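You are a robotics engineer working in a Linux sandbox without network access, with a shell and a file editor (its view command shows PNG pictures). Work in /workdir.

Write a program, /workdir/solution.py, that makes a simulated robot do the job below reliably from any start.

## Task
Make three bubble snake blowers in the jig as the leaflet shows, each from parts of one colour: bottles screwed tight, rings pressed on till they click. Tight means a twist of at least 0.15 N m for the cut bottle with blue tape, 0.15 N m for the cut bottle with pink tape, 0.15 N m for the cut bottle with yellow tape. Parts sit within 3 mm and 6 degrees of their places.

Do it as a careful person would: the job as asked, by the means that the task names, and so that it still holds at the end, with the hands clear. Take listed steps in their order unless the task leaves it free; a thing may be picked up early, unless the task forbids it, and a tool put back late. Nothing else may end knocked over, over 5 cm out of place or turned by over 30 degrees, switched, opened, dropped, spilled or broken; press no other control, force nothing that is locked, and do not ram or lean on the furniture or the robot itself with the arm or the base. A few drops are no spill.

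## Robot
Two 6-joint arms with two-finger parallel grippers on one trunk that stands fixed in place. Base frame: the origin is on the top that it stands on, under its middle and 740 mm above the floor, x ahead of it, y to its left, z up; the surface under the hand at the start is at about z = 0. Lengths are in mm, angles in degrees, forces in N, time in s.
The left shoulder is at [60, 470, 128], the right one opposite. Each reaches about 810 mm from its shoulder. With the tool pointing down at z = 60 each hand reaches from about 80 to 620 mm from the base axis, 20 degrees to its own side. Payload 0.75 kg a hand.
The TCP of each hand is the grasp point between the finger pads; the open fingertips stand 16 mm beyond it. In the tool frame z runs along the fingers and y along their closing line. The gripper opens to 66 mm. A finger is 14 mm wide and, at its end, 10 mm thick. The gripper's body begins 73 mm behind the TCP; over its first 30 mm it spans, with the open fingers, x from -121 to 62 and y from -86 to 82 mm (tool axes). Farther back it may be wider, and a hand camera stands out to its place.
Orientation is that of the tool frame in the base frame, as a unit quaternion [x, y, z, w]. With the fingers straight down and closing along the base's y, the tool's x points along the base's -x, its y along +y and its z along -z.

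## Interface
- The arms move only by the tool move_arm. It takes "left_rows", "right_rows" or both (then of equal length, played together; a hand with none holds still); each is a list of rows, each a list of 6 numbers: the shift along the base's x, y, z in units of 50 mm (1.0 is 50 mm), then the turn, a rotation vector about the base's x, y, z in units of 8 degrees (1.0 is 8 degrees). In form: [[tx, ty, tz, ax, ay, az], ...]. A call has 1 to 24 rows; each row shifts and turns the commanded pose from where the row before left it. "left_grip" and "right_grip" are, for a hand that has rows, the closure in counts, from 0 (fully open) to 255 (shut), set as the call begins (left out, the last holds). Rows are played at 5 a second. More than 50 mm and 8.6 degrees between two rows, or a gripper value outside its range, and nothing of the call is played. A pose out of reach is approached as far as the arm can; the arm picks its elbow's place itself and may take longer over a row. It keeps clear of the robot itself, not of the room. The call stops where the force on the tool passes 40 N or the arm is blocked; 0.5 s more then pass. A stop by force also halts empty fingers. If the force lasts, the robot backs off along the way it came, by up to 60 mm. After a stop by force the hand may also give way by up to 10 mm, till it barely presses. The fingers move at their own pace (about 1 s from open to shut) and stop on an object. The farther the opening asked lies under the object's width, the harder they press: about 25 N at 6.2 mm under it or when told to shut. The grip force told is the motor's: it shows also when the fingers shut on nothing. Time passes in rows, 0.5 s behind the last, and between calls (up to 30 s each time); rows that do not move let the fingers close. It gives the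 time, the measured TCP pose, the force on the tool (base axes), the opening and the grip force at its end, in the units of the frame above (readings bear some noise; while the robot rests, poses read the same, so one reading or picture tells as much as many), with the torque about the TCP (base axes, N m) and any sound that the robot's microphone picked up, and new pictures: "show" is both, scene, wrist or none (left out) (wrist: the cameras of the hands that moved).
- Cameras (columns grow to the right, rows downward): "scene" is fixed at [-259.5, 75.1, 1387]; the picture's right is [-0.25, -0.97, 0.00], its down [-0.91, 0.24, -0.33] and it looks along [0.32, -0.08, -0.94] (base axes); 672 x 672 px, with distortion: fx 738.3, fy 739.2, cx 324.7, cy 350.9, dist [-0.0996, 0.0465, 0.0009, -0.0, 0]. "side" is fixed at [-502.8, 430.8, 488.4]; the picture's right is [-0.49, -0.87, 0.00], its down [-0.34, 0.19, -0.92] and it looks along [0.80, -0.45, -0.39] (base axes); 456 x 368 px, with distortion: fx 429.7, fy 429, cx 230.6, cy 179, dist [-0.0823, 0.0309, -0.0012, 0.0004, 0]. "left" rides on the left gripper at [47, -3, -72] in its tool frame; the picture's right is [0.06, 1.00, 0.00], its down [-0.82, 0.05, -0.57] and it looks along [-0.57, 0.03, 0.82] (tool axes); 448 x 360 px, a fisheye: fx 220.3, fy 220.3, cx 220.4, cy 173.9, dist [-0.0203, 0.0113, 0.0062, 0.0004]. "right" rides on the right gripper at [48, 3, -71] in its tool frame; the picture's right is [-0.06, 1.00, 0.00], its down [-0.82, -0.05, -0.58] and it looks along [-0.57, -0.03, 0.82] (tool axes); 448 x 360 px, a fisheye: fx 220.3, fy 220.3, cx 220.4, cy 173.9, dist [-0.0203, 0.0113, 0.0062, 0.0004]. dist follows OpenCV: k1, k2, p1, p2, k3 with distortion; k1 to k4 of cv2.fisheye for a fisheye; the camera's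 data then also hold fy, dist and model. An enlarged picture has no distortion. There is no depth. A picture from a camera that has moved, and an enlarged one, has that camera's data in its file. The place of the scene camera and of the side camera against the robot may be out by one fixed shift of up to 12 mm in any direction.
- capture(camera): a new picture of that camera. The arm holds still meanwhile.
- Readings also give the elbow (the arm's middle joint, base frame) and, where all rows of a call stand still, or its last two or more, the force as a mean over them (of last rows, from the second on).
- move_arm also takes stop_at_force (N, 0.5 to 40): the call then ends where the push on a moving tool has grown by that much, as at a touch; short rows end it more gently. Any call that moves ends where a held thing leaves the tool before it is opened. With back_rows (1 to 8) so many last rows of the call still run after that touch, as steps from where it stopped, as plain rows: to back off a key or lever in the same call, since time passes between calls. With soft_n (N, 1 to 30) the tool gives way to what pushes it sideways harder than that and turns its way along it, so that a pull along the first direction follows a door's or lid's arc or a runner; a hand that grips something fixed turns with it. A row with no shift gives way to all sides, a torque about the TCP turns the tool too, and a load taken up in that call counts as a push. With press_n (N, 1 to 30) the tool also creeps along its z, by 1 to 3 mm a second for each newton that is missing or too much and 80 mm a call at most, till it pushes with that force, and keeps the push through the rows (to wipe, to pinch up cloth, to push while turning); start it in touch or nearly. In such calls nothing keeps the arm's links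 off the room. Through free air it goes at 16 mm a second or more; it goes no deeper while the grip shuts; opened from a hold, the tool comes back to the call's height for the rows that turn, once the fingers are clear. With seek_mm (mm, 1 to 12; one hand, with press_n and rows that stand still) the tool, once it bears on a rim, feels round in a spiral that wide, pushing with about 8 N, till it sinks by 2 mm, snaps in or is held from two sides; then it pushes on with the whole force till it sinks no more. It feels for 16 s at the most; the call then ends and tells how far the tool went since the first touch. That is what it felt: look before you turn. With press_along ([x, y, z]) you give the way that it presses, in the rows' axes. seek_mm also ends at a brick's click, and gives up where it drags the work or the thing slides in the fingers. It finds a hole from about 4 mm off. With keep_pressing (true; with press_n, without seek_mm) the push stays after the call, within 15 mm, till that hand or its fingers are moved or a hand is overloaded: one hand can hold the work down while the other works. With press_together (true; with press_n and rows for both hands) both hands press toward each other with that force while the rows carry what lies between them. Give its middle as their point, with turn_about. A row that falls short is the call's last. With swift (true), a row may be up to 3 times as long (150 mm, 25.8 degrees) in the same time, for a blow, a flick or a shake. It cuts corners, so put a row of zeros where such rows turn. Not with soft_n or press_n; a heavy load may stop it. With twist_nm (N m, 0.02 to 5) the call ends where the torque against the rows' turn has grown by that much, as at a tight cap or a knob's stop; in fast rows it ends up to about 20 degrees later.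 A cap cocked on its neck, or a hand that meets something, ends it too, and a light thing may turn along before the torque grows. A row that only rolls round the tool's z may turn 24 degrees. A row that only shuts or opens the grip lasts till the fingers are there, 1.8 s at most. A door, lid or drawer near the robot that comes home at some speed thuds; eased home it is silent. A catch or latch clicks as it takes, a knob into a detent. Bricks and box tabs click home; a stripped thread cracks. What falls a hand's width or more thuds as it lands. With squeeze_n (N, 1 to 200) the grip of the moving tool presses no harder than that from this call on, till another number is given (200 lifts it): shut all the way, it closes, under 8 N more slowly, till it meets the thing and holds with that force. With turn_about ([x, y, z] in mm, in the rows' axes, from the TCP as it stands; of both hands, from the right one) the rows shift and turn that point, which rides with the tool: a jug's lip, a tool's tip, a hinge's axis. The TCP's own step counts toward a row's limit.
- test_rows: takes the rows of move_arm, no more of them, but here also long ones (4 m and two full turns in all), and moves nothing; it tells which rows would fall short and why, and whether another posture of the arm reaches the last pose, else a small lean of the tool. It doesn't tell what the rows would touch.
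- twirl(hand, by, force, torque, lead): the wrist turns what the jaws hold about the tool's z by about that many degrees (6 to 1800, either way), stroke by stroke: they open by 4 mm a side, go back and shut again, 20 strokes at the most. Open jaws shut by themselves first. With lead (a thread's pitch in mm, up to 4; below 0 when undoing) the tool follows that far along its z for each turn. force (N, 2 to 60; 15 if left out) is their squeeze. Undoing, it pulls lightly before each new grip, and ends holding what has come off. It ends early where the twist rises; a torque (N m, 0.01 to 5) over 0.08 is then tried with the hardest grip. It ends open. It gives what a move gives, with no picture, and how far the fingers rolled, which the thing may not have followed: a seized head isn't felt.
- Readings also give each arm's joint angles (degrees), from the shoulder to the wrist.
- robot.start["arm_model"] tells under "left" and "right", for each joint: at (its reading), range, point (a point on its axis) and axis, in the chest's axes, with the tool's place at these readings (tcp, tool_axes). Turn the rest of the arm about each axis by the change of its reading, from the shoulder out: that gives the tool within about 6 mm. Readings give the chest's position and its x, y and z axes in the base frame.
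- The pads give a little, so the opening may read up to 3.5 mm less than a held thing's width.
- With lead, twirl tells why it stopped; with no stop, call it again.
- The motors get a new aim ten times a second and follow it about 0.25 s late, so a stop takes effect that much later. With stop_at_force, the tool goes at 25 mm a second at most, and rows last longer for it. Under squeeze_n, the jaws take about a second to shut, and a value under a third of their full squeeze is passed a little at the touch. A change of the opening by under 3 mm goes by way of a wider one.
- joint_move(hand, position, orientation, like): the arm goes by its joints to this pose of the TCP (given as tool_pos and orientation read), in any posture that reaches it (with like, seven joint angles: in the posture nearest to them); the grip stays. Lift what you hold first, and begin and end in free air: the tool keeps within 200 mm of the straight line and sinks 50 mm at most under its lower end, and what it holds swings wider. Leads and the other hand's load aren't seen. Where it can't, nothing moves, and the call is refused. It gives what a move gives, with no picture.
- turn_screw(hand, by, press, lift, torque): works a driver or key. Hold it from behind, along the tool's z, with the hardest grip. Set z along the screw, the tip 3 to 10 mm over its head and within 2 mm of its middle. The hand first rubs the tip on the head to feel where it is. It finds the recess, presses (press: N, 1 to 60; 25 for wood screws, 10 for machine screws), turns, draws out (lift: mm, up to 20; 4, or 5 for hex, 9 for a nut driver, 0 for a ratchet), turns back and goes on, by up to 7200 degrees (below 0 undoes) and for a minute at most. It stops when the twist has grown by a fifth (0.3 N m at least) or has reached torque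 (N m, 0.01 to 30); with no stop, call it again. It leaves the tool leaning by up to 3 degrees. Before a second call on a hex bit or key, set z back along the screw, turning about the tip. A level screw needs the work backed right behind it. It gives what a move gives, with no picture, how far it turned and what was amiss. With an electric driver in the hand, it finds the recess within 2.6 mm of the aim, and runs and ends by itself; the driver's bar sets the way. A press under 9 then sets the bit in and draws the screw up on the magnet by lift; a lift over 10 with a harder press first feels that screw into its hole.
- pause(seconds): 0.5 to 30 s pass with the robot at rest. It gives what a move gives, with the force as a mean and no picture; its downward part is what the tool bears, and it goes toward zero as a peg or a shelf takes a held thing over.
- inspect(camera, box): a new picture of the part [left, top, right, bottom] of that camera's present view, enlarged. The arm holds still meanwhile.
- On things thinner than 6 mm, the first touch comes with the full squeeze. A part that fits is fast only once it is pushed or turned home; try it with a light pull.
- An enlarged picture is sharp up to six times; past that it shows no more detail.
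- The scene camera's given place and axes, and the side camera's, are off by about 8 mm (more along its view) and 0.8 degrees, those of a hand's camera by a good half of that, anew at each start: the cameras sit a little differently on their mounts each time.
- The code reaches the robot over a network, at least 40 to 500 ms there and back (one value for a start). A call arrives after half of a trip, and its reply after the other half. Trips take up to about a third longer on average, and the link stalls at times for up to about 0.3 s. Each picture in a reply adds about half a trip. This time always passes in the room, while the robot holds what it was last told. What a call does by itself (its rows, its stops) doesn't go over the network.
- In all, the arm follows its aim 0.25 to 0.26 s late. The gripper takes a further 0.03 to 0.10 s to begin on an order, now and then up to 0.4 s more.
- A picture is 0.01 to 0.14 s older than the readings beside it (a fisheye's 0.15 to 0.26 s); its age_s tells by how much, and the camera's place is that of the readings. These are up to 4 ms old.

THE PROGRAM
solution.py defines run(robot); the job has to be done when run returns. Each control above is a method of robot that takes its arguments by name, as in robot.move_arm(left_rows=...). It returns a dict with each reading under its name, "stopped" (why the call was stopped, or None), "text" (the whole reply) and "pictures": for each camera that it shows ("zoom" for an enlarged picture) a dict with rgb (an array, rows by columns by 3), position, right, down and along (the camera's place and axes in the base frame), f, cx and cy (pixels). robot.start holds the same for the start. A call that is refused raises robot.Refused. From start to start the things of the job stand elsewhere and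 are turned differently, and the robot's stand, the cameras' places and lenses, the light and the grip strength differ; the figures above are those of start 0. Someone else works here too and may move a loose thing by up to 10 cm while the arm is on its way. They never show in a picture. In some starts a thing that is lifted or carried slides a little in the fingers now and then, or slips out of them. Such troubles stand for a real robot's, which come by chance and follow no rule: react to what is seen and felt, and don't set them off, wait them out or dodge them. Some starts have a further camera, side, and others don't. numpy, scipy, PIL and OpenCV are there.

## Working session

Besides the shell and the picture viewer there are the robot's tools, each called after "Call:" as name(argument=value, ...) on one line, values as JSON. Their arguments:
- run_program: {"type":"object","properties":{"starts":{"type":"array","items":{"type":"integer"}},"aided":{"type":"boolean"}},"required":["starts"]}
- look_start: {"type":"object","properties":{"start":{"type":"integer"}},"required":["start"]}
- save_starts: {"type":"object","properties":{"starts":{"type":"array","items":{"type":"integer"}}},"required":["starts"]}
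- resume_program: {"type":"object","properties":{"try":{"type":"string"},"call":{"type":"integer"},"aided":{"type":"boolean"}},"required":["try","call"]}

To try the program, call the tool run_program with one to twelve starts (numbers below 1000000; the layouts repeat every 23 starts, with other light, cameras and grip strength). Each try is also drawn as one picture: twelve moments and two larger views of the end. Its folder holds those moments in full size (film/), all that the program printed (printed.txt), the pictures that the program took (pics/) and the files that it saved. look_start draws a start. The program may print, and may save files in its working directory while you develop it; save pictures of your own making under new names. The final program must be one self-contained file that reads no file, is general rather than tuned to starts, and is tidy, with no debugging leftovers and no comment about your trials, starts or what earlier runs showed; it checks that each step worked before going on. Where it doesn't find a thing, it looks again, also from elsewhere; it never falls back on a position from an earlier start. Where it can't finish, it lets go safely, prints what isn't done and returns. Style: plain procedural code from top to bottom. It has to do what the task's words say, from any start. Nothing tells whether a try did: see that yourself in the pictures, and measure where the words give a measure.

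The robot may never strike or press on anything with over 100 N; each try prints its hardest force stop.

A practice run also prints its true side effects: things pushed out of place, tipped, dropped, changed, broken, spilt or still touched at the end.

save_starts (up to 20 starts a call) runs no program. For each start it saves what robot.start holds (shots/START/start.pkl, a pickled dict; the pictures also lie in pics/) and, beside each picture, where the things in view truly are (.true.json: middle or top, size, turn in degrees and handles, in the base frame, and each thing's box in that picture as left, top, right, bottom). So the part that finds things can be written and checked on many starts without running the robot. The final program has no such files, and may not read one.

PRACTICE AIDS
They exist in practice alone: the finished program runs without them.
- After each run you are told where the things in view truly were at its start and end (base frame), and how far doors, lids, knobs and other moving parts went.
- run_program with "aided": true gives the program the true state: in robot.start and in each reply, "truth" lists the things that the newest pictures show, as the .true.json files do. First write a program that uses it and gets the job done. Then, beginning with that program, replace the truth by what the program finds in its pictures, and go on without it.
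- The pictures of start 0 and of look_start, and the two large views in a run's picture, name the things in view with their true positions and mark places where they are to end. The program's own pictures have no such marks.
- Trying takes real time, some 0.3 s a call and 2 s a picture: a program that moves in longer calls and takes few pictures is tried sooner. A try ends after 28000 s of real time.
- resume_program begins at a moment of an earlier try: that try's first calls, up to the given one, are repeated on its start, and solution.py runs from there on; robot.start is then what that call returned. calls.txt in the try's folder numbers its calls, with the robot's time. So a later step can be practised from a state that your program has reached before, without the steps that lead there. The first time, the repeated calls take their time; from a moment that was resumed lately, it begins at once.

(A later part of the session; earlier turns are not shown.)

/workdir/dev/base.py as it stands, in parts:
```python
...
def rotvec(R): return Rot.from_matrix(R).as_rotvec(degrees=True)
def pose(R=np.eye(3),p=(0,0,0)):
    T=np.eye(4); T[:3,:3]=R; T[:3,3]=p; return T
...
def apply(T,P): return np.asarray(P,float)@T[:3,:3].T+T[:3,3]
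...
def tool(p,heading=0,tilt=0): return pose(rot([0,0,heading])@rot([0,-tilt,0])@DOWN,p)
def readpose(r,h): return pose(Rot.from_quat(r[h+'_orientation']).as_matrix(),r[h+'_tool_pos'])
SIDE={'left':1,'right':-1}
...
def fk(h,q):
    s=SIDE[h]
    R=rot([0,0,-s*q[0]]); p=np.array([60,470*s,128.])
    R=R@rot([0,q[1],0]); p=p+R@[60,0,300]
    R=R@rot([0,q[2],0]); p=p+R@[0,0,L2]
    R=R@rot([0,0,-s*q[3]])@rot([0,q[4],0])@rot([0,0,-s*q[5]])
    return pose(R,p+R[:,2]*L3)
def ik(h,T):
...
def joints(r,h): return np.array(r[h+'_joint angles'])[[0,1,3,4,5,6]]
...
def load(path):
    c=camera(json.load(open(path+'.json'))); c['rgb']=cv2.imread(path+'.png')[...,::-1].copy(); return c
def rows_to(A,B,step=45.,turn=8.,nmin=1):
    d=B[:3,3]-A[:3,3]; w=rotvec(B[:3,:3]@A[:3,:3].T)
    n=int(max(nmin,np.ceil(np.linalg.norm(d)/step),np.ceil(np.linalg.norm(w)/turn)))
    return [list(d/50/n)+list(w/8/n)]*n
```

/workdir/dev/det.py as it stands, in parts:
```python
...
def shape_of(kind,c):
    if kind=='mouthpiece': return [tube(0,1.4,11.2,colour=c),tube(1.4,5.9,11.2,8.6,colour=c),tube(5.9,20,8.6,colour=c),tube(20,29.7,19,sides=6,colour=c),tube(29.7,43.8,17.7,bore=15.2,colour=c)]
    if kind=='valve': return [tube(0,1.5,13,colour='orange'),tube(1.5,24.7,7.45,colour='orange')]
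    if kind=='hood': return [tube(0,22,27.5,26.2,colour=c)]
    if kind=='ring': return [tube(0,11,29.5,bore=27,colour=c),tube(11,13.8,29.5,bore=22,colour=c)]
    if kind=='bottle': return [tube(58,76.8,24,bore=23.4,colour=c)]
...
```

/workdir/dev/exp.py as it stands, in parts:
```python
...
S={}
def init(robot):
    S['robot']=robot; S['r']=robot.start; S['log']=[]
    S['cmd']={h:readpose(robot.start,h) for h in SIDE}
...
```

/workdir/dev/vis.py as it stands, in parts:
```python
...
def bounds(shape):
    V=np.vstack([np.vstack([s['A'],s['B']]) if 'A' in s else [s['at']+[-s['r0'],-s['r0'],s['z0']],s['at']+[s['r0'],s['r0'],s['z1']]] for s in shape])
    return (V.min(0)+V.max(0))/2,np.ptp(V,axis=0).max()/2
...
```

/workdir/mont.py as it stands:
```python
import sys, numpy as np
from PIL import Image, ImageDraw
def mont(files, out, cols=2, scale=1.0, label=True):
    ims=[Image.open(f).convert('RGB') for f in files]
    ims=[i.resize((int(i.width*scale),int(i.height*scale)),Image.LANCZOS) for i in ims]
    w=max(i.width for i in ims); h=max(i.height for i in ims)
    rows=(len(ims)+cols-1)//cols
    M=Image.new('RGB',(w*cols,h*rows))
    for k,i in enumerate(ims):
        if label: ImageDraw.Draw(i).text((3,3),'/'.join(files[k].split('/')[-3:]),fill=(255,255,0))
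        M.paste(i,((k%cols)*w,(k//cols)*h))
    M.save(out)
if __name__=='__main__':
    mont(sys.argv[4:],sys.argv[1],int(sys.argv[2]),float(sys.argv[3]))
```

View /workdir/start0/pics/000_scene.png

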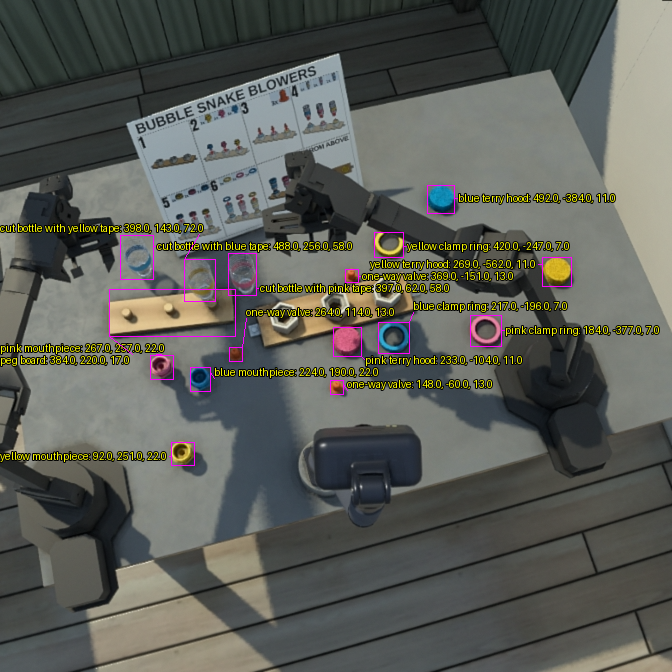

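View /workdir/start0/pics/000_side.png

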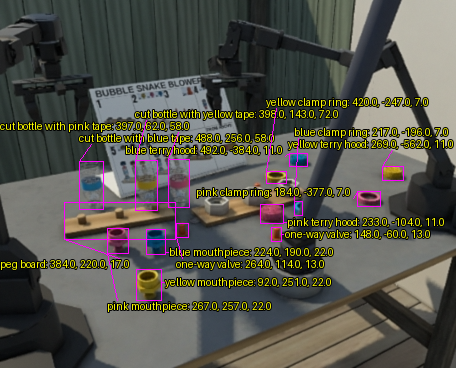

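```bash
cd /workdir && cat > dev/cal2.py <<'EOF'
import sys; sys.path.insert(0,'/workdir/dev')
from det import *
from scipy.optimize import least_squares
np.set_printoptions(precision=2,suppress=True,linewidth=200)
def frames(h,q):
    s=SIDE[h]; out=[]
    R=rot([0,0,-s*q[0]]); p=np.array([60,470*s,128.]); out.append((p,np.array([0,0,-s*1.])))
    R=R@rot([0,q[1],0]); out.append((p,R[:,1])); p=p+R@[60,0,300]
    R=R@rot([0,q[2],0]); out.append((p,R[:,1])); e=p; p=p+R@[0,0,L2]; out.append((p,-s*R[:,2]))
    R=R@rot([0,0,-s*q[3]])@rot([0,q[4],0]); out.append((p,R[:,1])); out.append((p,-s*R[:,2]))
    w=p; t=p+R[:,2]*L3
    masses=[(.8,(out[0][0]+e)/2,2),(.7,(e+w)/2,3),(.9,(w+t)/2,6)]
    tau=np.array([sum(m*np.cross(c-o,[0,0,-9.8e-3])@a for m,c,k in masses if j<k) for j,(o,a) in enumerate(out)])
    return tau
for s in (0,8,12):
  out=pickle.load(open(f'/workdir/tmp/cal{s}.pkl','rb'))
  for h in SIDE:
    pics=[o for o in out if o['h']==h]
    X0=np.median([(inv(o['tool'])@o['c']['T']) for o in pics],0)
    obs=[]
    for k,o in enumerate(pics):
        o['q']=ik(h,readpose(o['r'],h)); o['tau']=frames(h,o['q']); o['rel']=inv(readpose(o['r'],h))@o['c']['T']
        for d in o['ds']:
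            if d['err']<70 and d['iou']>.65 and d['truth']['tilt']==0 and d['shown']>.9:
                mid=bounds(shape_of(d['kind'],d['colour']))[0]
                P=np.r_[d['truth']['centre'][:2],d['truth']['foot_top_z'][0]+mid[2]]
                obs.append((k,apply(inv(o['c']['T'])@d['T'],mid),P,d['kind']))
    K=np.array([o[0] for o in obs]); M=np.array([o[1] for o in obs]); P=np.array([o[2] for o in obs]); D=np.linalg.norm(M,axis=1); U=M/D[:,None]
    def cams(x):
        return [pose(rot([x[17],x[18],0]),[0,0,0])@fk(h,o['q']+x[:6]+np.r_[0,x[12]*o['tau'][1],x[13]*o['tau'][2],x[14]*o['tau'][3],x[15]*o['tau'][4],0])@o['rel']@pose(rot(x[9:12]),x[6:9]) for o in pics]
    def err(x):
        C=np.array([inv(c) for c in cams(x)])[K]
        e=np.einsum('nij,nj->ni',C[:,:3,:3],P)+C[:,:3,3]-M
        a=(e*U).sum(1); lat=e-a[:,None]*U
        return a,lat
    for name,sg in (('offs',[3]*6+[5]*3+[.6]*3+[1e-3]*7),('sag',[3]*6+[5]*3+[.6]*3+[1]*4+[1e-3]*3)):
        f=lambda x:(lambda a,lat:np.r_[a/(.02*D),(lat/(.6+.002*D[:,None])).ravel(),x/sg])(*err(x))
        r=least_squares(f,np.zeros(19),loss='soft_l1',x_scale=sg); a,lat=err(r.x)
        print(s,h,name,len(obs),'lat',np.percentile(np.linalg.norm(lat,axis=1),[50,90]),'depth%',np.percentile(a/D*100,[10,50,90]),'q',r.x[:6],'cam',r.x[6:12],'sag',r.x[12:16])
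    print('   finger-derived cam offset',(inv(pics[0]['rel'])@X0)[:3,3], 'rel std',np.std([o['rel'][:3,3] for o in pics],0),np.std([rotvec(o['rel'][:3,:3]@pics[0]['rel'][:3,:3].T) for o in pics],0))
EOF
OMP_NUM_THREADS=1 python3 dev/cal2.py
```

```text
0 left offs 38 lat [0.64 1.13] depth% [-2.73 -1.58  0.43] q [-0.36  0.15 -0.09  0.39  0.32  1.04] cam [ 0.54 -0.05 -1.41  0.09 -0.39 -0.33] sag [-0.  0. -0.  0.]
0 left sag 38 lat [0.58 1.05] depth% [-2.73 -1.56  0.44] q [-0.34  0.31 -0.13  0.37  0.3   1.06] cam [ 0.61  0.01 -1.79  0.07 -0.4  -0.34] sag [-0.03  0.01 -0.13 -0.17]
   finger-derived cam offset [-0.02 -0.14  0.65] rel std [0.26 0.26 0.18] [0.04 0.06 0.06]
0 right offs 71 lat [0.81 1.86] depth% [-2.58 -1.39  0.04] q [-0.22 -0.79  0.74  1.35 -1.58  4.54] cam [-1.18  1.92 -2.64 -0.35 -0.15  0.05] sag [ 0. -0.  0. -0.]
0 right sag 71 lat [0.75 1.5 ] depth% [-2.54 -1.44  0.04] q [-0.27 -1.1   1.44  1.38 -1.53  4.49] cam [-0.79  2.26 -1.95 -0.27 -0.18  0.03] sag [ 0.06 -0.19  0.31 -0.11]
   finger-derived cam offset [-1.49  3.97 -0.08] rel std [0.85 0.55 0.35] [0.06 0.05 0.04]
8 left offs 68 lat [0.65 1.23] depth% [-3.44 -1.19  0.25] q [-0.44 -0.56  0.51  1.64 -0.48  3.21] cam [ 0.69  2.37 -5.4  -0.21  0.22  0.01] sag [-0. -0.  0. -0.]
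8 left sag 68 lat [0.61 1.18] depth% [-3.43 -1.16  0.2 ] q [-0.47 -0.36  0.97  1.65 -0.31  3.17] cam [ 0.76  1.72 -5.09 -0.3   0.19  0.  ] sag [-0.04 -0.17  0.27  0.07]
   finger-derived cam offset [ 0.45  2.24 -3.95] rel std [0.17 0.28 0.14] [0.05 0.08 0.05]
8 right offs 47 lat [0.64 1.35] depth% [-4.52 -1.6   0.1 ] q [-0.48  0.09 -0.46  0.49  1.33 -1.02] cam [ 3.65  2.64  2.71 -0.34  0.14 -0.01] sag [-0.  0. -0.  0.]
8 right sag 47 lat [0.59 1.37] depth% [-4.5  -1.6   0.11] q [-0.45  0.11 -0.11  0.47  1.25 -1.  ] cam [ 3.65  2.85  2.32 -0.33  0.14 -0.01] sag [-0.   -0.08 -0.19  0.11]
   finger-derived cam offset [2.64 2.72 3.94] rel std [0.53 0.71 0.28] [0.08 0.06 0.05]
12 left offs 42 lat [0.95 1.45] depth% [-4.32 -2.69 -1.83] q [-1.11  0.2  -0.29  1.97  1.05 -3.13] cam [ 2.53  0.29 10.11  0.4   0.1   0.16] sag [-0.  0. -0.  0.]
12 left sag 42 lat [0.87 1.4 ] depth% [-4.23 -2.61 -1.72] q [-1.04  0.12  1.02  1.92  0.8  -3.07] cam [2.2  0.76 9.15 0.41 0.16 0.21] sag [ 0.   -0.29 -0.3   0.9 ]
   finger-derived cam offset [ 1.54 -1.21  9.96] rel std [0.24 0.32 0.18] [0.06 0.04 0.04]
12 right offs 54 lat [1.34 2.29] depth% [-2.44 -0.87  1.13] q [-1.6  -0.07 -0.19  3.58  1.61 -0.76] cam [ 0.43 -2.88  0.52 -0.89  0.09 -0.  ] sag [ 0.  0. -0.  0.]
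12 right sag 54 lat [1.18 2.15] depth% [-2.37 -0.84  1.11] q [-1.54 -0.27  1.59  3.52  1.39 -0.72] cam [ 0.1  -2.01 -0.38 -0.81  0.15  0.05] sag [ 0.03 -0.42 -0.38  0.73]
   finger-derived cam offset [-0.52 -0.71  3.  ] rel std [0.5  1.08 0.23] [0.06 0.05 0.05]
```

```bash
cd /workdir
python3 mont.py tmp/a.png 4 0.55 $(for i in 1 3 4 6 7 11 13 15 19 20 21 22; do echo shots/$i/pics/000_scene.png; done)
```

```text
(no output)
```

View /workdir/tmp/a.png

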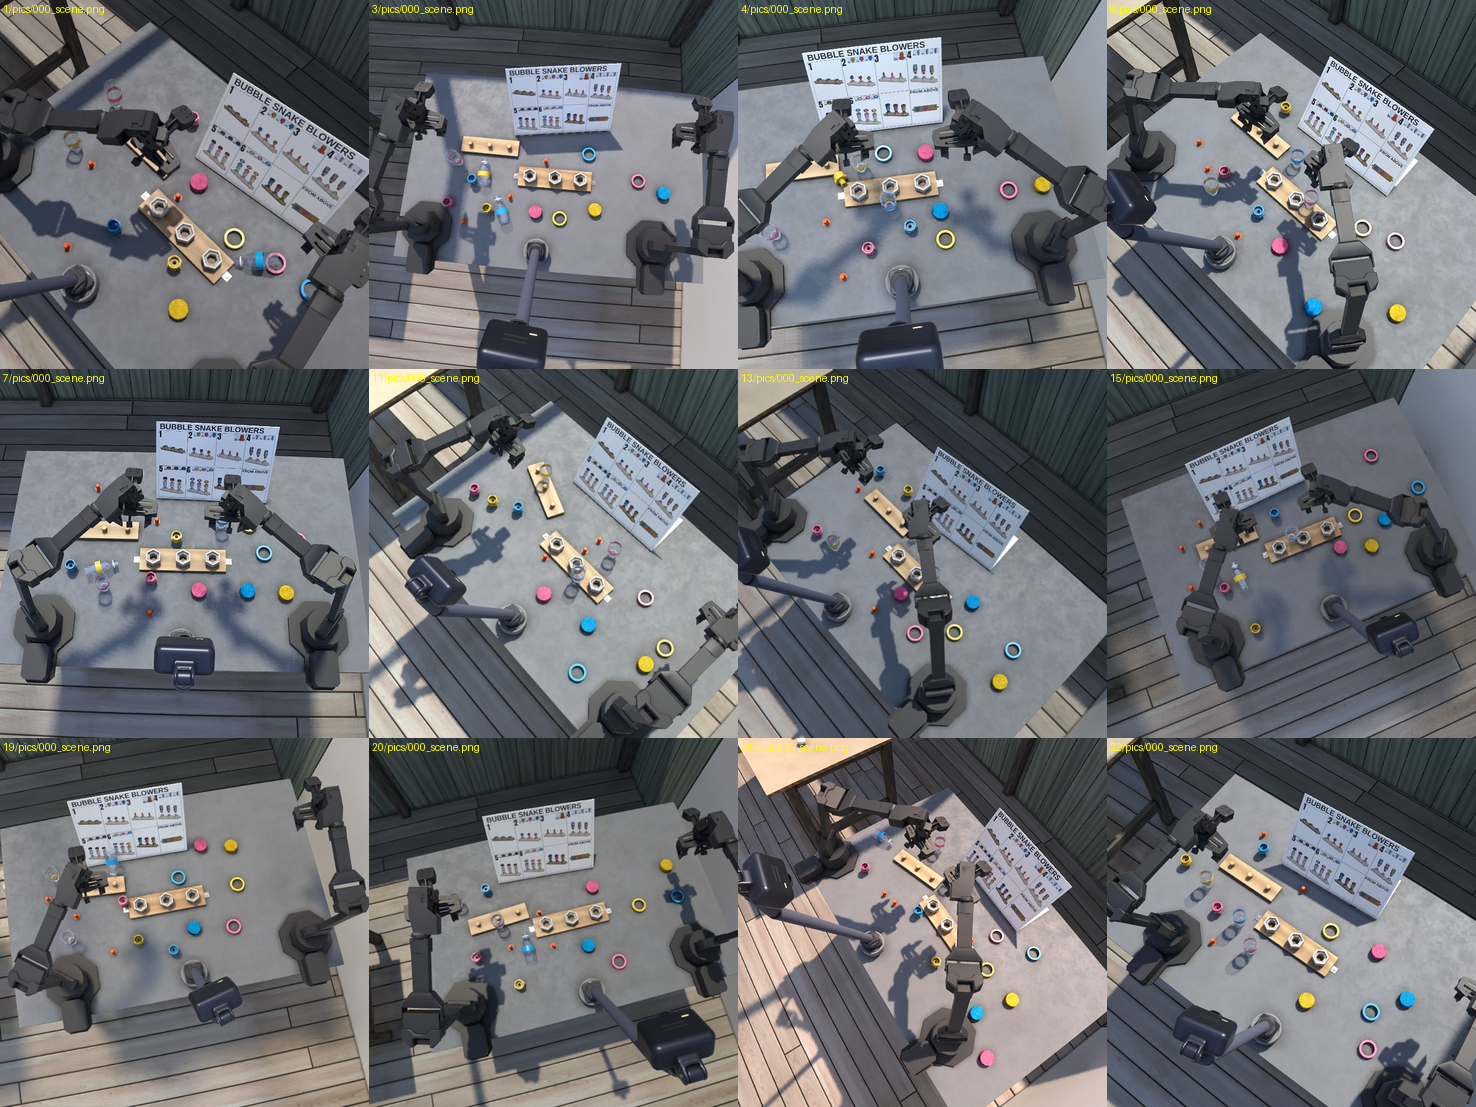

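```bash
cd /workdir && cat > solution.py <<'EOF'
import sys; sys.path.insert(0,'/workdir/dev')
from exp import *
VIEWS=[(330,490,25,10),(340,300,-10,5),(270,190,-65,10),(200,210,-125,0),(350,370,-165,0),(270,500,0,0)]
def run(robot):
    init(robot)
    log=[robot.start]
    for k,(x,y,head,tilt) in enumerate(VIEWS):
        path={h:tool([x,y*s,215],head*s,tilt) for h,s in SIDE.items()}
        n=max(len(rows_to(S['cmd'][h],path[h])) for h in SIDE)
        q0={h:ik(h,S['cmd'][h]) for h in SIDE}; q1={h:ik(h,path[h]) for h in SIDE}
        n=int(n*1.3)+1; rows={h:[] for h in SIDE}
        for h in SIDE:
            if q0[h] is None: q0[h]=joints(robot.start,h)
            A=S['cmd'][h]
            for i in range(1,n+1):
                B=fk(h,q0[h]+(q1[h]-q0[h])*i/n); rows[h]+=rows_to(A,B,50,8.6); A=B
            S['cmd'][h]=A
        m=max(len(v) for v in rows.values())+2
        for h in SIDE: rows[h]+=[[0]*6]*(m-len(rows[h]))
        for i in range(0,m,24):
            r=robot.move_arm(left_rows=rows['left'][i:i+24],right_rows=rows['right'][i:i+24],show=('wrist' if k<5 else 'both') if i+24>=m else 'none')
        if r['stopped']: print(r['stopped'])
        r['q0']=q0; r['q1']=q1
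        log.append(r)
    pickle.dump(log,open('log.pkl','wb'))
EOF
cd dev && python3 -c "
from base import *
np.set_printoptions(precision=0,suppress=True)
for x,y,hd,t in [(330,490,25,10),(340,300,-10,5),(270,190,-65,10),(200,210,-125,0),(350,370,-165,0),(270,500,0,0)]: print(ik('left',tool([x,y,215],hd,t)))
P=[]
for s in range(40):
    r=pickle.load(open(f'../shots/{s}/start.pkl','rb')); P.append(r['left_tool_pos']+r['right_tool_pos']+[joints(r,'left')[2],joints(r,'right')[2]])
print(np.min(P,0),np.max(P,0))
"
```

```text
[ -1. -23. 116.  -4.  78.  24.]
[ 32.  -9. 103.  -2.  82.  23.]
[ 52.  -8. 102.   2.  76. -14.]
[ 62. -12. 106.  -0.  86. -63.]
[  19.  -10.  104.   -0.   86. -146.]
[ -8. -28. 119.  -0.  89.  -8.]
[ 277.   11.  223.  274. -471.  203.   34.   24.] [426. 448. 329. 434.  -1. 328. 102.  99.]
```

Call:
run_program(starts=[1,3,4,6,7,9,11,13,15,19,20,21])

```text
start 1: the program ran to its end; ended at 24 s after 7 calls; force stops 0; side effects: none; picture: runs/009_start1/film.png
truly, at the start (base frame, mm): blue mouthpiece middle [175.0, 54.0, 22.0], turned -105.0 degrees; one-way valve middle [254.0, 256.0, 13.0], turned 152.0 degrees; blue terry hood middle [154.0, -590.0, 11.0], turned -116.0 degrees; pink mouthpiece middle [580.0, 142.0, 22.0], turned -65.0 degrees; one-way valve middle [40.0, 110.0, 13.0], turned -29.0 degrees; pink terry hood middle [446.0, -18.0, 11.0], turned 158.0 degrees; yellow mouthpiece middle [225.0, -140.0, 22.0], turned 5.0 degrees; one-way valve middle [371.0, -5.0, 13.0], turned -8.0 degrees; yellow terry hood middle [147.0, -236.0, 11.0], turned 60.0 degrees; cut bottle with blue tape middle [390.0, -295.0, 30.0], turned 103.0 degrees; blue clamp ring middle [442.0, -455.0, 7.0], turned -112.0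 degrees; cut bottle with pink tape middle [451.0, 361.0, 58.0], turned -32.0 degrees; pink clamp ring middle [428.0, -336.0, 7.0], turned -100.0 degrees; cut bottle with yellow tape middle [259.0, 333.0, 58.0], turned 0.0 degrees; yellow clamp ring middle [397.0, -207.0, 7.0], turned 3.0 degrees; peg board middle [415.0, 190.0, 17.0], turned -90.0 degrees
truly, at the end (base frame, mm): blue mouthpiece middle [175.0, 54.0, 22.0], turned -105.0 degrees; one-way valve middle [254.0, 256.0, 13.0], turned 152.0 degrees; blue terry hood middle [154.0, -590.0, 11.0], turned -116.0 degrees; pink mouthpiece middle [580.0, 142.0, 22.0], turned -65.0 degrees; one-way valve middle [40.0, 110.0, 13.0], turned -29.0 degrees; pink terry hood middle [446.0, -18.0, 11.0], turned 158.0 degrees; yellow mouthpiece middle [225.0, -140.0, 22.0], turned 5.0 degrees; one-way valve middle [371.0, -5.0, 13.0], turned -8.0 degrees; yellow terry hood middle [147.0, -236.0, 11.0], turned 60.0 degrees; cut bottle with blue tape middle [390.0, -295.0, 30.0], turned 103.0 degrees; blue clamp ring middle [442.0, -455.0, 7.0], turned -112.0 degrees; cut bottle with pink tape middle [451.0, 361.0, 58.0], turned -32.0 degrees; pink clamp ring middle [428.0, -336.0, 7.0], turned -100.0 degrees; cut bottle with yellow tape middle [259.0, 333.0, 58.0], turned 0.0 degrees; yellow clamp ring middle [397.0, -207.0, 7.0], turned 3.0 degrees; peg board middle [415.0, 190.0, 17.0], turned -90.0 degrees

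start 3: the program ran to its end; ended at 24 s after 7 calls; force stops 0; side effects: none; picture: runs/009_start3/film.png
truly, at the start (base frame, mm): blue mouthpiece middle [272.0, 294.0, 22.0], turned -103.0 degrees; one-way valve middle [93.0, 315.0, 13.0], turned 2.0 degrees; blue terry hood middle [281.0, -516.0, 11.0], turned 43.0 degrees; pink mouthpiece middle [166.0, 385.0, 22.0], turned 178.0 degrees; one-way valve middle [215.0, 132.0, 13.0], turned -113.0 degrees; pink terry hood middle [159.0, 19.0, 11.0], turned 54.0 degrees; yellow mouthpiece middle [155.0, 217.0, 22.0], turned -26.0 degrees; one-way valve middle [380.0, -6.0, 13.0], turned -43.0 degrees; yellow terry hood middle [188.0, -226.0, 11.0], turned 47.0 degrees; cut bottle with blue tape middle [156.0, 160.0, 24.0], turned -66.0 degrees; blue clamp ring middle [426.0, -188.0, 7.0], turned 141.0 degrees; cut bottle with pink tape middle [344.0, 366.0, 58.0], turned -65.0 degrees; pink clamp ring middle [326.0, -406.0, 7.0], turned 138.0 degrees; cut bottle with yellow tape middle [305.0, 250.0, 24.0], turned 94.0 degrees; yellow clamp ring middle [140.0, -83.0, 7.0], turned -37.0 degrees; peg board middle [426.0, 241.0, 17.0], turned -91.0 degrees
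truly, at the end (base frame, mm): blue mouthpiece middle [272.0, 294.0, 22.0], turned -103.0 degrees; one-way valve middle [93.0, 315.0, 13.0], turned 2.0 degrees; blue terry hood middle [281.0, -516.0, 11.0], turned 43.0 degrees; pink mouthpiece middle [166.0, 385.0, 22.0], turned 178.0 degrees; one-way valve middle [215.0, 132.0, 13.0], turned -113.0 degrees; pink terry hood middle [159.0, 19.0, 11.0], turned 54.0 degrees; yellow mouthpiece middle [155.0, 217.0, 22.0], turned -26.0 degrees; one-way valve middle [380.0, -6.0, 13.0], turned -43.0 degrees; yellow terry hood middle [188.0, -226.0, 11.0], turned 47.0 degrees; cut bottle with blue tape middle [156.0, 160.0, 24.0], turned -66.0 degrees; blue clamp ring middle [426.0, -188.0, 7.0], turned 141.0 degrees; cut bottle with pink tape middle [344.0, 366.0, 58.0], turned -65.0 degrees; pink clamp ring middle [326.0, -406.0, 7.0], turned 138.0 degrees; cut bottle with yellow tape middle [305.0, 250.0, 24.0], turned 94.0 degrees; yellow clamp ring middle [140.0, -83.0, 7.0], turned -37.0 degrees; peg board middle [426.0, 241.0, 17.0], turned -91.0 degrees

start 4: the program ran to its end; ended at 23 s after 7 calls; force stops 0; side effects: none; picture: runs/009_start4/film.png
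truly, at the start (base frame, mm): blue mouthpiece middle [167.0, -47.0, 22.0], turned 74.0 degrees; one-way valve middle [41.0, 181.0, 13.0], turned -116.0 degrees; blue terry hood middle [207.0, -151.0, 11.0], turned 175.0 degrees; pink mouthpiece middle [116.0, 91.0, 22.0], turned -57.0 degrees; one-way valve middle [215.0, 515.0, 13.0], turned -65.0 degrees; pink terry hood middle [416.0, -133.0, 11.0], turned 105.0 degrees; yellow mouthpiece middle [356.0, 159.0, 20.0], turned -169.0 degrees; one-way valve middle [222.0, 222.0, 13.0], turned 46.0 degrees; yellow terry hood middle [250.0, -507.0, 11.0], turned 159.0 degrees; cut bottle with blue tape middle [246.0, 10.0, 58.0], turned -150.0 degrees; blue clamp ring middle [435.0, 10.0, 7.0], turned 107.0 degrees; cut bottle with pink tape middle [199.0, 385.0, 58.0], turned -116.0 degrees; pink clamp ring middle [249.0, -389.0, 7.0], turned -16.0 degrees; cut bottle with yellow tape middle [391.0, 89.0, 58.0], turned 86.0 degrees; yellow clamp ring middle [114.0, -153.0, 7.0], turned 38.0 degrees; peg board middle [415.0, 290.0, 17.0], turned -90.0 degrees
truly, at the end (base frame, mm): blue mouthpiece middle [167.0, -47.0, 22.0], turned 74.0 degrees; one-way valve middle [41.0, 181.0, 13.0], turned -116.0 degrees; blue terry hood middle [207.0, -151.0, 11.0], turned 175.0 degrees; pink mouthpiece middle [116.0, 91.0, 22.0], turned -57.0 degrees; one-way valve middle [215.0, 515.0, 13.0], turned -65.0 degrees; pink terry hood middle [416.0, -133.0, 11.0], turned 105.0 degrees; yellow mouthpiece middle [356.0, 159.0, 20.0], turned -169.0 degrees; one-way valve middle [222.0, 222.0, 13.0], turned 46.0 degrees; yellow terry hood middle [250.0, -507.0, 11.0], turned 159.0 degrees; cut bottle with blue tape middle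 [246.0, 10.0, 58.0], turned -150.0 degrees; blue clamp ring middle [435.0, 10.0, 7.0], turned 107.0 degrees; cut bottle with pink tape middle [199.0, 385.0, 58.0], turned -116.0 degrees; pink clamp ring middle [249.0, -389.0, 7.0], turned -16.0 degrees; cut bottle with yellow tape middle [391.0, 89.0, 58.0], turned 86.0 degrees; yellow clamp ring middle [114.0, -153.0, 7.0], turned 38.0 degrees; peg board middle [415.0, 290.0, 17.0], turned -90.0 degrees

start 6: the program ran to its end; ended at 24 s after 7 calls; force stops 0; side effects: none; picture: runs/009_start6/film.png
truly, at the start (base frame, mm): blue mouthpiece middle [185.0, 12.0, 22.0], turned -97.0 degrees; one-way valve middle [229.0, 370.0, 13.0], turned -30.0 degrees; blue terry hood middle [83.0, -334.0, 11.0], turned 70.0 degrees; pink mouthpiece middle [206.0, 204.0, 22.0], turned -166.0 degrees; one-way valve middle [177.0, 265.0, 13.0], turned 30.0 degrees; pink terry hood middle [152.0, -120.0, 11.0], turned 11.0 degrees; yellow mouthpiece middle [551.0, 238.0, 22.0], turned -97.0 degrees; one-way valve middle [81.0, 7.0, 13.0], turned 84.0 degrees; yellow terry hood middle [250.0, -536.0, 11.0], turned 150.0 degrees; cut bottle with blue tape middle [414.0, 50.0, 58.0], turned 134.0 degrees; blue clamp ring middle [464.0, -91.0, 7.0], turned -179.0 degrees; cut bottle with pink tape middle [329.0, -92.0, 70.0], turned 143.0 degrees; pink clamp ring middle [433.0, -386.0, 7.0], turned 127.0 degrees; cut bottle with yellow tape middle [132.0, 184.0, 58.0], turned 129.0 degrees; yellow clamp ring middle [392.0, -276.0, 7.0], turned -154.0 degrees; peg board middle [415.0, 240.0, 17.0], turned -90.0 degrees
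truly, at the end (base frame, mm): blue mouthpiece middle [185.0, 12.0, 22.0], turned -97.0 degrees; one-way valve middle [229.0, 370.0, 13.0], turned -30.0 degrees; blue terry hood middle [83.0, -334.0, 11.0], turned 70.0 degrees; pink mouthpiece middle [206.0, 204.0, 22.0], turned -166.0 degrees; one-way valve middle [177.0, 265.0, 13.0], turned 30.0 degrees; pink terry hood middle [152.0, -120.0, 11.0], turned 11.0 degrees; yellow mouthpiece middle [551.0, 238.0, 22.0], turned -97.0 degrees; one-way valve middle [81.0, 7.0, 13.0], turned 84.0 degrees; yellow terry hood middle [250.0, -536.0, 11.0], turned 150.0 degrees; cut bottle with blue tape middle [414.0, 50.0, 58.0], turned 134.0 degrees; blue clamp ring middle [464.0, -91.0, 7.0], turned -179.0 degrees; cut bottle with pink tape middle [329.0, -92.0, 70.0], turned 143.0 degrees; pink clamp ring middle [433.0, -386.0, 7.0], turned 127.0 degrees; cut bottle with yellow tape middle [132.0, 184.0, 58.0], turned 129.0 degrees; yellow clamp ring middle [392.0, -276.0, 7.0], turned -154.0 degrees; peg board middle [415.0, 240.0, 17.0], turned -90.0 degrees

start 7: the program ran to its end; ended at 27 s after 7 calls; force stops 0; side effects: none; picture: runs/009_start7/film.png
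truly, at the start (base frame, mm): blue mouthpiece middle [266.0, 396.0, 22.0], turned 70.0 degrees; one-way valve middle [459.0, 100.0, 13.0], turned 37.0 degrees; blue terry hood middle [194.0, -229.0, 11.0], turned -145.0 degrees; pink mouthpiece middle [228.0, 110.0, 22.0], turned -131.0 degrees; one-way valve middle [596.0, 333.0, 13.0], turned -157.0 degrees; pink terry hood middle [191.0, -58.0, 11.0], turned 13.0 degrees; yellow mouthpiece middle [386.0, 25.0, 22.0], turned -156.0 degrees; one-way valve middle [110.0, 109.0, 13.0], turned 100.0 degrees; yellow terry hood middle [189.0, -365.0, 11.0], turned -3.0 degrees; cut bottle with blue tape middle [447.0, -139.0, 58.0], turned -2.0 degrees; blue clamp ring middle [339.0, -294.0, 7.0], turned -132.0 degrees; cut bottle with pink tape middle [194.0, 272.0, 58.0], turned 57.0 degrees; pink clamp ring middle [395.0, -423.0, 7.0], turned 75.0 degrees; cut bottle with yellow tape middle [265.0, 286.0, 24.0], turned -163.0 degrees; yellow clamp ring middle [451.0, -244.0, 7.0], turned 170.0 degrees; peg board middle [415.0, 290.0, 17.0], turned -90.0 degrees
truly, at the end (base frame, mm): blue mouthpiece middle [266.0, 396.0, 22.0], turned 70.0 degrees; one-way valve middle [459.0, 100.0, 13.0], turned 37.0 degrees; blue terry hood middle [194.0, -229.0, 11.0], turned -145.0 degrees; pink mouthpiece middle [228.0, 110.0, 22.0], turned -131.0 degrees; one-way valve middle [596.0, 333.0, 13.0], turned -157.0 degrees; pink terry hood middle [191.0, -58.0, 11.0], turned 13.0 degrees; yellow mouthpiece middle [386.0, 25.0, 22.0], turned -156.0 degrees; one-way valve middle [110.0, 109.0, 13.0], turned 100.0 degrees; yellow terry hood middle [189.0, -365.0, 11.0], turned -3.0 degrees; cut bottle with blue tape middle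 [447.0, -139.0, 58.0], turned -2.0 degrees; blue clamp ring middle [339.0, -294.0, 7.0], turned -132.0 degrees; cut bottle with pink tape middle [194.0, 272.0, 58.0], turned 57.0 degrees; pink clamp ring middle [395.0, -423.0, 7.0], turned 75.0 degrees; cut bottle with yellow tape middle [265.0, 286.0, 24.0], turned -163.0 degrees; yellow clamp ring middle [451.0, -244.0, 7.0], turned 170.0 degrees; peg board middle [415.0, 290.0, 17.0], turned -90.0 degrees

start 9: the program ran to its end; ended at 24 s after 7 calls; force stops 0; side effects: none; picture: runs/009_start9/film.png
truly, at the start (base frame, mm): blue mouthpiece middle [176.0, -41.0, 22.0], turned 162.0 degrees; one-way valve middle [363.0, -167.0, 13.0], turned 175.0 degrees; blue terry hood middle [107.0, -292.0, 11.0], turned 130.0 degrees; pink mouthpiece middle [92.0, 16.0, 22.0], turned 19.0 degrees; one-way valve middle [583.0, 151.0, 13.0], turned 65.0 degrees; pink terry hood middle [221.0, -157.0, 11.0], turned 93.0 degrees; yellow mouthpiece middle [196.0, 293.0, 22.0], turned 179.0 degrees; one-way valve middle [249.0, 110.0, 13.0], turned 106.0 degrees; yellow terry hood middle [450.0, -251.0, 11.0], turned 81.0 degrees; cut bottle with blue tape middle [461.0, -6.0, 58.0], turned -7.0 degrees; blue clamp ring middle [191.0, -447.0, 7.0], turned -101.0 degrees; cut bottle with pink tape middle [366.0, -39.0, 58.0], turned 147.0 degrees; pink clamp ring middle [327.0, -370.0, 7.0], turned -112.0 degrees; cut bottle with yellow tape middle [518.0, 122.0, 24.0], turned -85.0 degrees; yellow clamp ring middle [127.0, -200.0, 7.0], turned 103.0 degrees; peg board middle [391.0, 184.0, 17.0], turned -82.0 degrees
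truly, at the end (base frame, mm): blue mouthpiece middle [176.0, -41.0, 22.0], turned 162.0 degrees; one-way valve middle [363.0, -167.0, 13.0], turned 175.0 degrees; blue terry hood middle [107.0, -292.0, 11.0], turned 130.0 degrees; pink mouthpiece middle [92.0, 16.0, 22.0], turned 19.0 degrees; one-way valve middle [583.0, 151.0, 13.0], turned 65.0 degrees; pink terry hood middle [221.0, -157.0, 11.0], turned 93.0 degrees; yellow mouthpiece middle [196.0, 293.0, 22.0], turned 179.0 degrees; one-way valve middle [249.0, 110.0, 13.0], turned 106.0 degrees; yellow terry hood middle [450.0, -251.0, 11.0], turned 81.0 degrees; cut bottle with blue tape middle [461.0, -6.0, 58.0], turned -7.0 degrees; blue clamp ring middle [191.0, -447.0, 7.0], turned -101.0 degrees; cut bottle with pink tape middle [366.0, -39.0, 58.0], turned 147.0 degrees; pink clamp ring middle [327.0, -370.0, 7.0], turned -112.0 degrees; cut bottle with yellow tape middle [518.0, 122.0, 24.0], turned -85.0 degrees; yellow clamp ring middle [127.0, -200.0, 7.0], turned 103.0 degrees; peg board middle [391.0, 184.0, 17.0], turned -82.0 degrees

start 11: the program ran to its end; ended at 21 s after 7 calls; force stops 0; side effects: none; picture: runs/009_start11/film.png
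truly, at the start (base frame, mm): blue mouthpiece middle [299.0, 318.0, 22.0], turned -163.0 degrees; one-way valve middle [374.0, 23.0, 13.0], turned 13.0 degrees; blue terry hood middle [185.0, -189.0, 11.0], turned -139.0 degrees; pink mouthpiece middle [225.0, 496.0, 22.0], turned 76.0 degrees; one-way valve middle [443.0, 16.0, 13.0], turned -27.0 degrees; pink terry hood middle [145.0, -2.0, 11.0], turned -8.0 degrees; yellow mouthpiece middle [245.0, 407.0, 22.0], turned -137.0 degrees; one-way valve middle [245.0, 103.0, 13.0], turned 103.0 degrees; yellow terry hood middle [234.0, -418.0, 11.0], turned -129.0 degrees; cut bottle with blue tape middle [269.0, -41.0, 70.0], turned -77.0 degrees; blue clamp ring middle [46.0, -281.0, 7.0], turned -169.0 degrees; cut bottle with pink tape middle [438.0, -58.0, 58.0], turned 16.0 degrees; pink clamp ring middle [407.0, -257.0, 7.0], turned 36.0 degrees; cut bottle with yellow tape middle [469.0, 346.0, 72.0], turned -55.0 degrees; yellow clamp ring middle [325.0, -426.0, 7.0], turned -90.0 degrees; peg board middle [440.0, 319.0, 17.0], turned -112.0 degrees
truly, at the end (base frame, mm): blue mouthpiece middle [299.0, 318.0, 22.0], turned -163.0 degrees; one-way valve middle [374.0, 23.0, 13.0], turned 13.0 degrees; blue terry hood middle [185.0, -189.0, 11.0], turned -139.0 degrees; pink mouthpiece middle [225.0, 496.0, 22.0], turned 76.0 degrees; one-way valve middle [443.0, 16.0, 13.0], turned -27.0 degrees; pink terry hood middle [145.0, -2.0, 11.0], turned -8.0 degrees; yellow mouthpiece middle [245.0, 407.0, 22.0], turned -137.0 degrees; one-way valve middle [245.0, 103.0, 13.0], turned 103.0 degrees; yellow terry hood middle [234.0, -418.0, 11.0], turned -129.0 degrees; cut bottle with blue tape middle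 [269.0, -41.0, 70.0], turned -77.0 degrees; blue clamp ring middle [46.0, -281.0, 7.0], turned -169.0 degrees; cut bottle with pink tape middle [438.0, -58.0, 58.0], turned 16.0 degrees; pink clamp ring middle [407.0, -257.0, 7.0], turned 36.0 degrees; cut bottle with yellow tape middle [469.0, 346.0, 72.0], turned -55.0 degrees; yellow clamp ring middle [325.0, -426.0, 7.0], turned -90.0 degrees; peg board middle [440.0, 319.0, 17.0], turned -112.0 degrees

start 13: the program ran to its end; ended at 22 s after 7 calls; force stops 0; side effects: none; picture: runs/009_start13/film.png
truly, at the start (base frame, mm): blue mouthpiece middle [517.0, 365.0, 22.0], turned 102.0 degrees; one-way valve middle [240.0, 90.0, 13.0], turned -169.0 degrees; blue terry hood middle [388.0, -321.0, 11.0], turned -57.0 degrees; pink mouthpiece middle [137.0, 312.0, 22.0], turned -30.0 degrees; one-way valve middle [98.0, -91.0, 13.0], turned 96.0 degrees; pink terry hood middle [211.0, -113.0, 11.0], turned 50.0 degrees; yellow mouthpiece middle [536.0, 207.0, 22.0], turned 161.0 degrees; one-way valve middle [395.0, 368.0, 13.0], turned 11.0 degrees; yellow terry hood middle [248.0, -590.0, 11.0], turned 39.0 degrees; cut bottle with blue tape middle [340.0, -153.0, 70.0], turned -90.0 degrees; blue clamp ring middle [367.0, -547.0, 7.0], turned 93.0 degrees; cut bottle with pink tape middle [446.0, 31.0, 24.0], turned -90.0 degrees; pink clamp ring middle [149.0, -261.0, 7.0], turned -53.0 degrees; cut bottle with yellow tape middle [147.0, 209.0, 58.0], turned -140.0 degrees; yellow clamp ring middle [258.0, -356.0, 7.0], turned -174.0 degrees; peg board middle [415.0, 190.0, 17.0], turned -90.0 degrees
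truly, at the end (base frame, mm): blue mouthpiece middle [517.0, 365.0, 22.0], turned 102.0 degrees; one-way valve middle [240.0, 90.0, 13.0], turned -169.0 degrees; blue terry hood middle [388.0, -321.0, 11.0], turned -57.0 degrees; pink mouthpiece middle [137.0, 312.0, 22.0], turned -30.0 degrees; one-way valve middle [98.0, -91.0, 13.0], turned 96.0 degrees; pink terry hood middle [211.0, -113.0, 11.0], turned 50.0 degrees; yellow mouthpiece middle [536.0, 207.0, 22.0], turned 161.0 degrees; one-way valve middle [395.0, 368.0, 13.0], turned 11.0 degrees; yellow terry hood middle [248.0, -590.0, 11.0], turned 39.0 degrees; cut bottle with blue tape middle [340.0, -153.0, 70.0], turned -90.0 degrees; blue clamp ring middle [367.0, -547.0, 7.0], turned 93.0 degrees; cut bottle with pink tape middle [446.0, 31.0, 24.0], turned -90.0 degrees; pink clamp ring middle [149.0, -261.0, 7.0], turned -53.0 degrees; cut bottle with yellow tape middle [147.0, 209.0, 58.0], turned -140.0 degrees; yellow clamp ring middle [258.0, -356.0, 7.0], turned -174.0 degrees; peg board middle [415.0, 190.0, 17.0], turned -90.0 degrees

start 15: the program ran to its end; ended at 22 s after 7 calls; force stops 0; side effects: none; picture: runs/009_start15/film.png
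truly, at the start (base frame, mm): blue mouthpiece middle [445.0, 68.0, 22.0], turned 33.0 degrees; one-way valve middle [461.0, 472.0, 13.0], turned 155.0 degrees; blue terry hood middle [254.0, -346.0, 11.0], turned 161.0 degrees; pink mouthpiece middle [236.0, 364.0, 22.0], turned -146.0 degrees; one-way valve middle [292.0, 490.0, 13.0], turned 32.0 degrees; pink terry hood middle [216.0, -125.0, 11.0], turned -14.0 degrees; yellow mouthpiece middle [44.0, 309.0, 22.0], turned -91.0 degrees; one-way valve middle [534.0, 368.0, 13.0], turned -42.0 degrees; yellow terry hood middle [173.0, -247.0, 11.0], turned 103.0 degrees; cut bottle with blue tape middle [325.0, 43.0, 70.0], turned 69.0 degrees; blue clamp ring middle [330.0, -543.0, 7.0], turned -155.0 degrees; cut bottle with pink tape middle [334.0, 391.0, 58.0], turned -93.0 degrees; pink clamp ring middle [539.0, -419.0, 7.0], turned 169.0 degrees; cut bottle with yellow tape middle [260.0, 294.0, 24.0], turned 93.0 degrees; yellow clamp ring middle [318.0, -239.0, 7.0], turned -14.0 degrees; peg board middle [415.0, 290.0, 17.0], turned -90.0 degrees
truly, at the end (base frame, mm): blue mouthpiece middle [445.0, 68.0, 22.0], turned 33.0 degrees; one-way valve middle [461.0, 472.0, 13.0], turned 155.0 degrees; blue terry hood middle [254.0, -346.0, 11.0], turned 161.0 degrees; pink mouthpiece middle [236.0, 364.0, 22.0], turned -146.0 degrees; one-way valve middle [292.0, 490.0, 13.0], turned 32.0 degrees; pink terry hood middle [216.0, -125.0, 11.0], turned -14.0 degrees; yellow mouthpiece middle [44.0, 309.0, 22.0], turned -91.0 degrees; one-way valve middle [534.0, 368.0, 13.0], turned -42.0 degrees; yellow terry hood middle [173.0, -247.0, 11.0], turned 103.0 degrees; cut bottle with blue tape middle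 [325.0, 43.0, 70.0], turned 69.0 degrees; blue clamp ring middle [330.0, -543.0, 7.0], turned -155.0 degrees; cut bottle with pink tape middle [334.0, 391.0, 58.0], turned -93.0 degrees; pink clamp ring middle [539.0, -419.0, 7.0], turned 169.0 degrees; cut bottle with yellow tape middle [260.0, 294.0, 24.0], turned 93.0 degrees; yellow clamp ring middle [318.0, -239.0, 7.0], turned -14.0 degrees; peg board middle [415.0, 290.0, 17.0], turned -90.0 degrees

start 19: the program ran to its end; ended at 26 s after 7 calls; force stops 0; side effects: none; picture: runs/009_start19/film.png
truly, at the start (base frame, mm): blue mouthpiece middle [104.0, 60.0, 22.0], turned -21.0 degrees; one-way valve middle [145.0, 294.0, 13.0], turned -65.0 degrees; blue terry hood middle [178.0, -37.0, 11.0], turned 162.0 degrees; pink mouthpiece middle [335.0, 219.0, 22.0], turned 171.0 degrees; one-way valve middle [408.0, 523.0, 13.0], turned -30.0 degrees; pink terry hood middle [517.0, -133.0, 11.0], turned -75.0 degrees; yellow mouthpiece middle [168.0, 186.0, 22.0], turned 82.0 degrees; one-way valve middle [316.0, 418.0, 13.0], turned 60.0 degrees; yellow terry hood middle [491.0, -258.0, 11.0], turned 172.0 degrees; cut bottle with blue tape middle [495.0, 237.0, 50.0], turned -111.0 degrees; blue clamp ring middle [397.0, -16.0, 7.0], turned -130.0 degrees; cut bottle with pink tape middle [217.0, 443.0, 58.0], turned 19.0 degrees; pink clamp ring middle [154.0, -194.0, 7.0], turned -72.0 degrees; cut bottle with yellow tape middle [490.0, 480.0, 58.0], turned -167.0 degrees; yellow clamp ring middle [323.0, -248.0, 7.0], turned -162.0 degrees; peg board middle [420.0, 328.0, 17.0], turned -94.0 degrees
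truly, at the end (base frame, mm): blue mouthpiece middle [104.0, 60.0, 22.0], turned -21.0 degrees; one-way valve middle [145.0, 294.0, 13.0], turned -65.0 degrees; blue terry hood middle [178.0, -37.0, 11.0], turned 162.0 degrees; pink mouthpiece middle [335.0, 219.0, 22.0], turned 171.0 degrees; one-way valve middle [408.0, 523.0, 13.0], turned -30.0 degrees; pink terry hood middle [517.0, -133.0, 11.0], turned -75.0 degrees; yellow mouthpiece middle [168.0, 186.0, 22.0], turned 82.0 degrees; one-way valve middle [316.0, 418.0, 13.0], turned 60.0 degrees; yellow terry hood middle [491.0, -258.0, 11.0], turned 172.0 degrees; cut bottle with blue tape middle [495.0, 237.0, 50.0], turned -111.0 degrees; blue clamp ring middle [397.0, -16.0, 7.0], turned -130.0 degrees; cut bottle with pink tape middle [217.0, 443.0, 58.0], turned 19.0 degrees; pink clamp ring middle [154.0, -194.0, 7.0], turned -72.0 degrees; cut bottle with yellow tape middle [490.0, 480.0, 58.0], turned -167.0 degrees; yellow clamp ring middle [323.0, -248.0, 7.0], turned -162.0 degrees; peg board middle [420.0, 328.0, 17.0], turned -94.0 degrees

start 20: the program ran to its end; ended at 21 s after 7 calls; force stops 0; side effects: none; picture: runs/009_start20/film.png
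truly, at the start (base frame, mm): blue mouthpiece middle [515.0, 316.0, 22.0], turned 166.0 degrees; one-way valve middle [252.0, 267.0, 13.0], turned -6.0 degrees; blue terry hood middle [181.0, -39.0, 11.0], turned -35.0 degrees; pink mouthpiece middle [236.0, 405.0, 22.0], turned -169.0 degrees; one-way valve middle [366.0, 120.0, 13.0], turned -64.0 degrees; pink terry hood middle [422.0, -126.0, 11.0], turned 7.0 degrees; yellow mouthpiece middle [93.0, 263.0, 22.0], turned -46.0 degrees; one-way valve middle [216.0, 97.0, 13.0], turned -93.0 degrees; yellow terry hood middle [445.0, -477.0, 11.0], turned -179.0 degrees; cut bottle with blue tape middle [231.0, 199.0, 24.0], turned -91.0 degrees; blue clamp ring middle [296.0, -474.0, 7.0], turned 168.0 degrees; cut bottle with pink tape middle [347.0, 289.0, 72.0], turned -90.0 degrees; pink clamp ring middle [89.0, -142.0, 7.0], turned 165.0 degrees; cut bottle with yellow tape middle [483.0, 442.0, 58.0], turned 73.0 degrees; yellow clamp ring middle [298.0, -297.0, 7.0], turned 174.0 degrees; peg board middle [379.0, 291.0, 17.0], turned -86.0 degrees
truly, at the end (base frame, mm): blue mouthpiece middle [515.0, 316.0, 22.0], turned 166.0 degrees; one-way valve middle [252.0, 267.0, 13.0], turned -6.0 degrees; blue terry hood middle [181.0, -39.0, 11.0], turned -35.0 degrees; pink mouthpiece middle [236.0, 405.0, 22.0], turned -169.0 degrees; one-way valve middle [366.0, 120.0, 13.0], turned -64.0 degrees; pink terry hood middle [422.0, -126.0, 11.0], turned 7.0 degrees; yellow mouthpiece middle [93.0, 263.0, 22.0], turned -46.0 degrees; one-way valve middle [216.0, 97.0, 13.0], turned -93.0 degrees; yellow terry hood middle [445.0, -477.0, 11.0], turned -179.0 degrees; cut bottle with blue tape middle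 [231.0, 199.0, 24.0], turned -91.0 degrees; blue clamp ring middle [296.0, -474.0, 7.0], turned 168.0 degrees; cut bottle with pink tape middle [347.0, 289.0, 72.0], turned -90.0 degrees; pink clamp ring middle [89.0, -142.0, 7.0], turned 165.0 degrees; cut bottle with yellow tape middle [483.0, 442.0, 58.0], turned 73.0 degrees; yellow clamp ring middle [298.0, -297.0, 7.0], turned 174.0 degrees; peg board middle [379.0, 291.0, 17.0], turned -86.0 degrees

start 21: the program ran to its end; ended at 24 s after 7 calls; force stops 0; side effects: none; picture: runs/009_start21/film.png
truly, at the start (base frame, mm): blue mouthpiece middle [236.0, 19.0, 22.0], turned -15.0 degrees; one-way valve middle [360.0, -208.0, 13.0], turned 31.0 degrees; blue terry hood middle [202.0, -459.0, 11.0], turned -45.0 degrees; pink mouthpiece middle [150.0, 333.0, 22.0], turned -21.0 degrees; one-way valve middle [161.0, 179.0, 13.0], turned -119.0 degrees; pink terry hood middle [138.0, -614.0, 11.0], turned 67.0 degrees; yellow mouthpiece middle [178.0, -207.0, 22.0], turned 23.0 degrees; one-way valve middle [176.0, 115.0, 13.0], turned 98.0 degrees; yellow terry hood middle [349.0, -495.0, 11.0], turned 36.0 degrees; cut bottle with blue tape middle [305.0, 435.0, 24.0], turned 18.0 degrees; blue clamp ring middle [548.0, -397.0, 7.0], turned -172.0 degrees; cut bottle with pink tape middle [497.0, 240.0, 58.0], turned 102.0 degrees; pink clamp ring middle [462.0, -251.0, 7.0], turned 171.0 degrees; cut bottle with yellow tape middle [443.0, 66.0, 58.0], turned 58.0 degrees; yellow clamp ring middle [339.0, -343.0, 7.0], turned -15.0 degrees; peg board middle [356.0, 204.0, 17.0], turned -72.0 degrees
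truly, at the end (base frame, mm): blue mouthpiece middle [236.0, 19.0, 22.0], turned -15.0 degrees; one-way valve middle [360.0, -208.0, 13.0], turned 31.0 degrees; blue terry hood middle [202.0, -459.0, 11.0], turned -45.0 degrees; pink mouthpiece middle [150.0, 333.0, 22.0], turned -21.0 degrees; one-way valve middle [161.0, 179.0, 13.0], turned -119.0 degrees; pink terry hood middle [138.0, -614.0, 11.0], turned 67.0 degrees; yellow mouthpiece middle [178.0, -207.0, 22.0], turned 23.0 degrees; one-way valve middle [176.0, 115.0, 13.0], turned 98.0 degrees; yellow terry hood middle [349.0, -495.0, 11.0], turned 36.0 degrees; cut bottle with blue tape middle [305.0, 435.0, 24.0], turned 18.0 degrees; blue clamp ring middle [548.0, -397.0, 7.0], turned -172.0 degrees; cut bottle with pink tape middle [497.0, 240.0, 58.0], turned 102.0 degrees; pink clamp ring middle [462.0, -251.0, 7.0], turned 171.0 degrees; cut bottle with yellow tape middle [443.0, 66.0, 58.0], turned 58.0 degrees; yellow clamp ring middle [339.0, -343.0, 7.0], turned -15.0 degrees; peg board middle [356.0, 204.0, 17.0], turned -72.0 degrees
```

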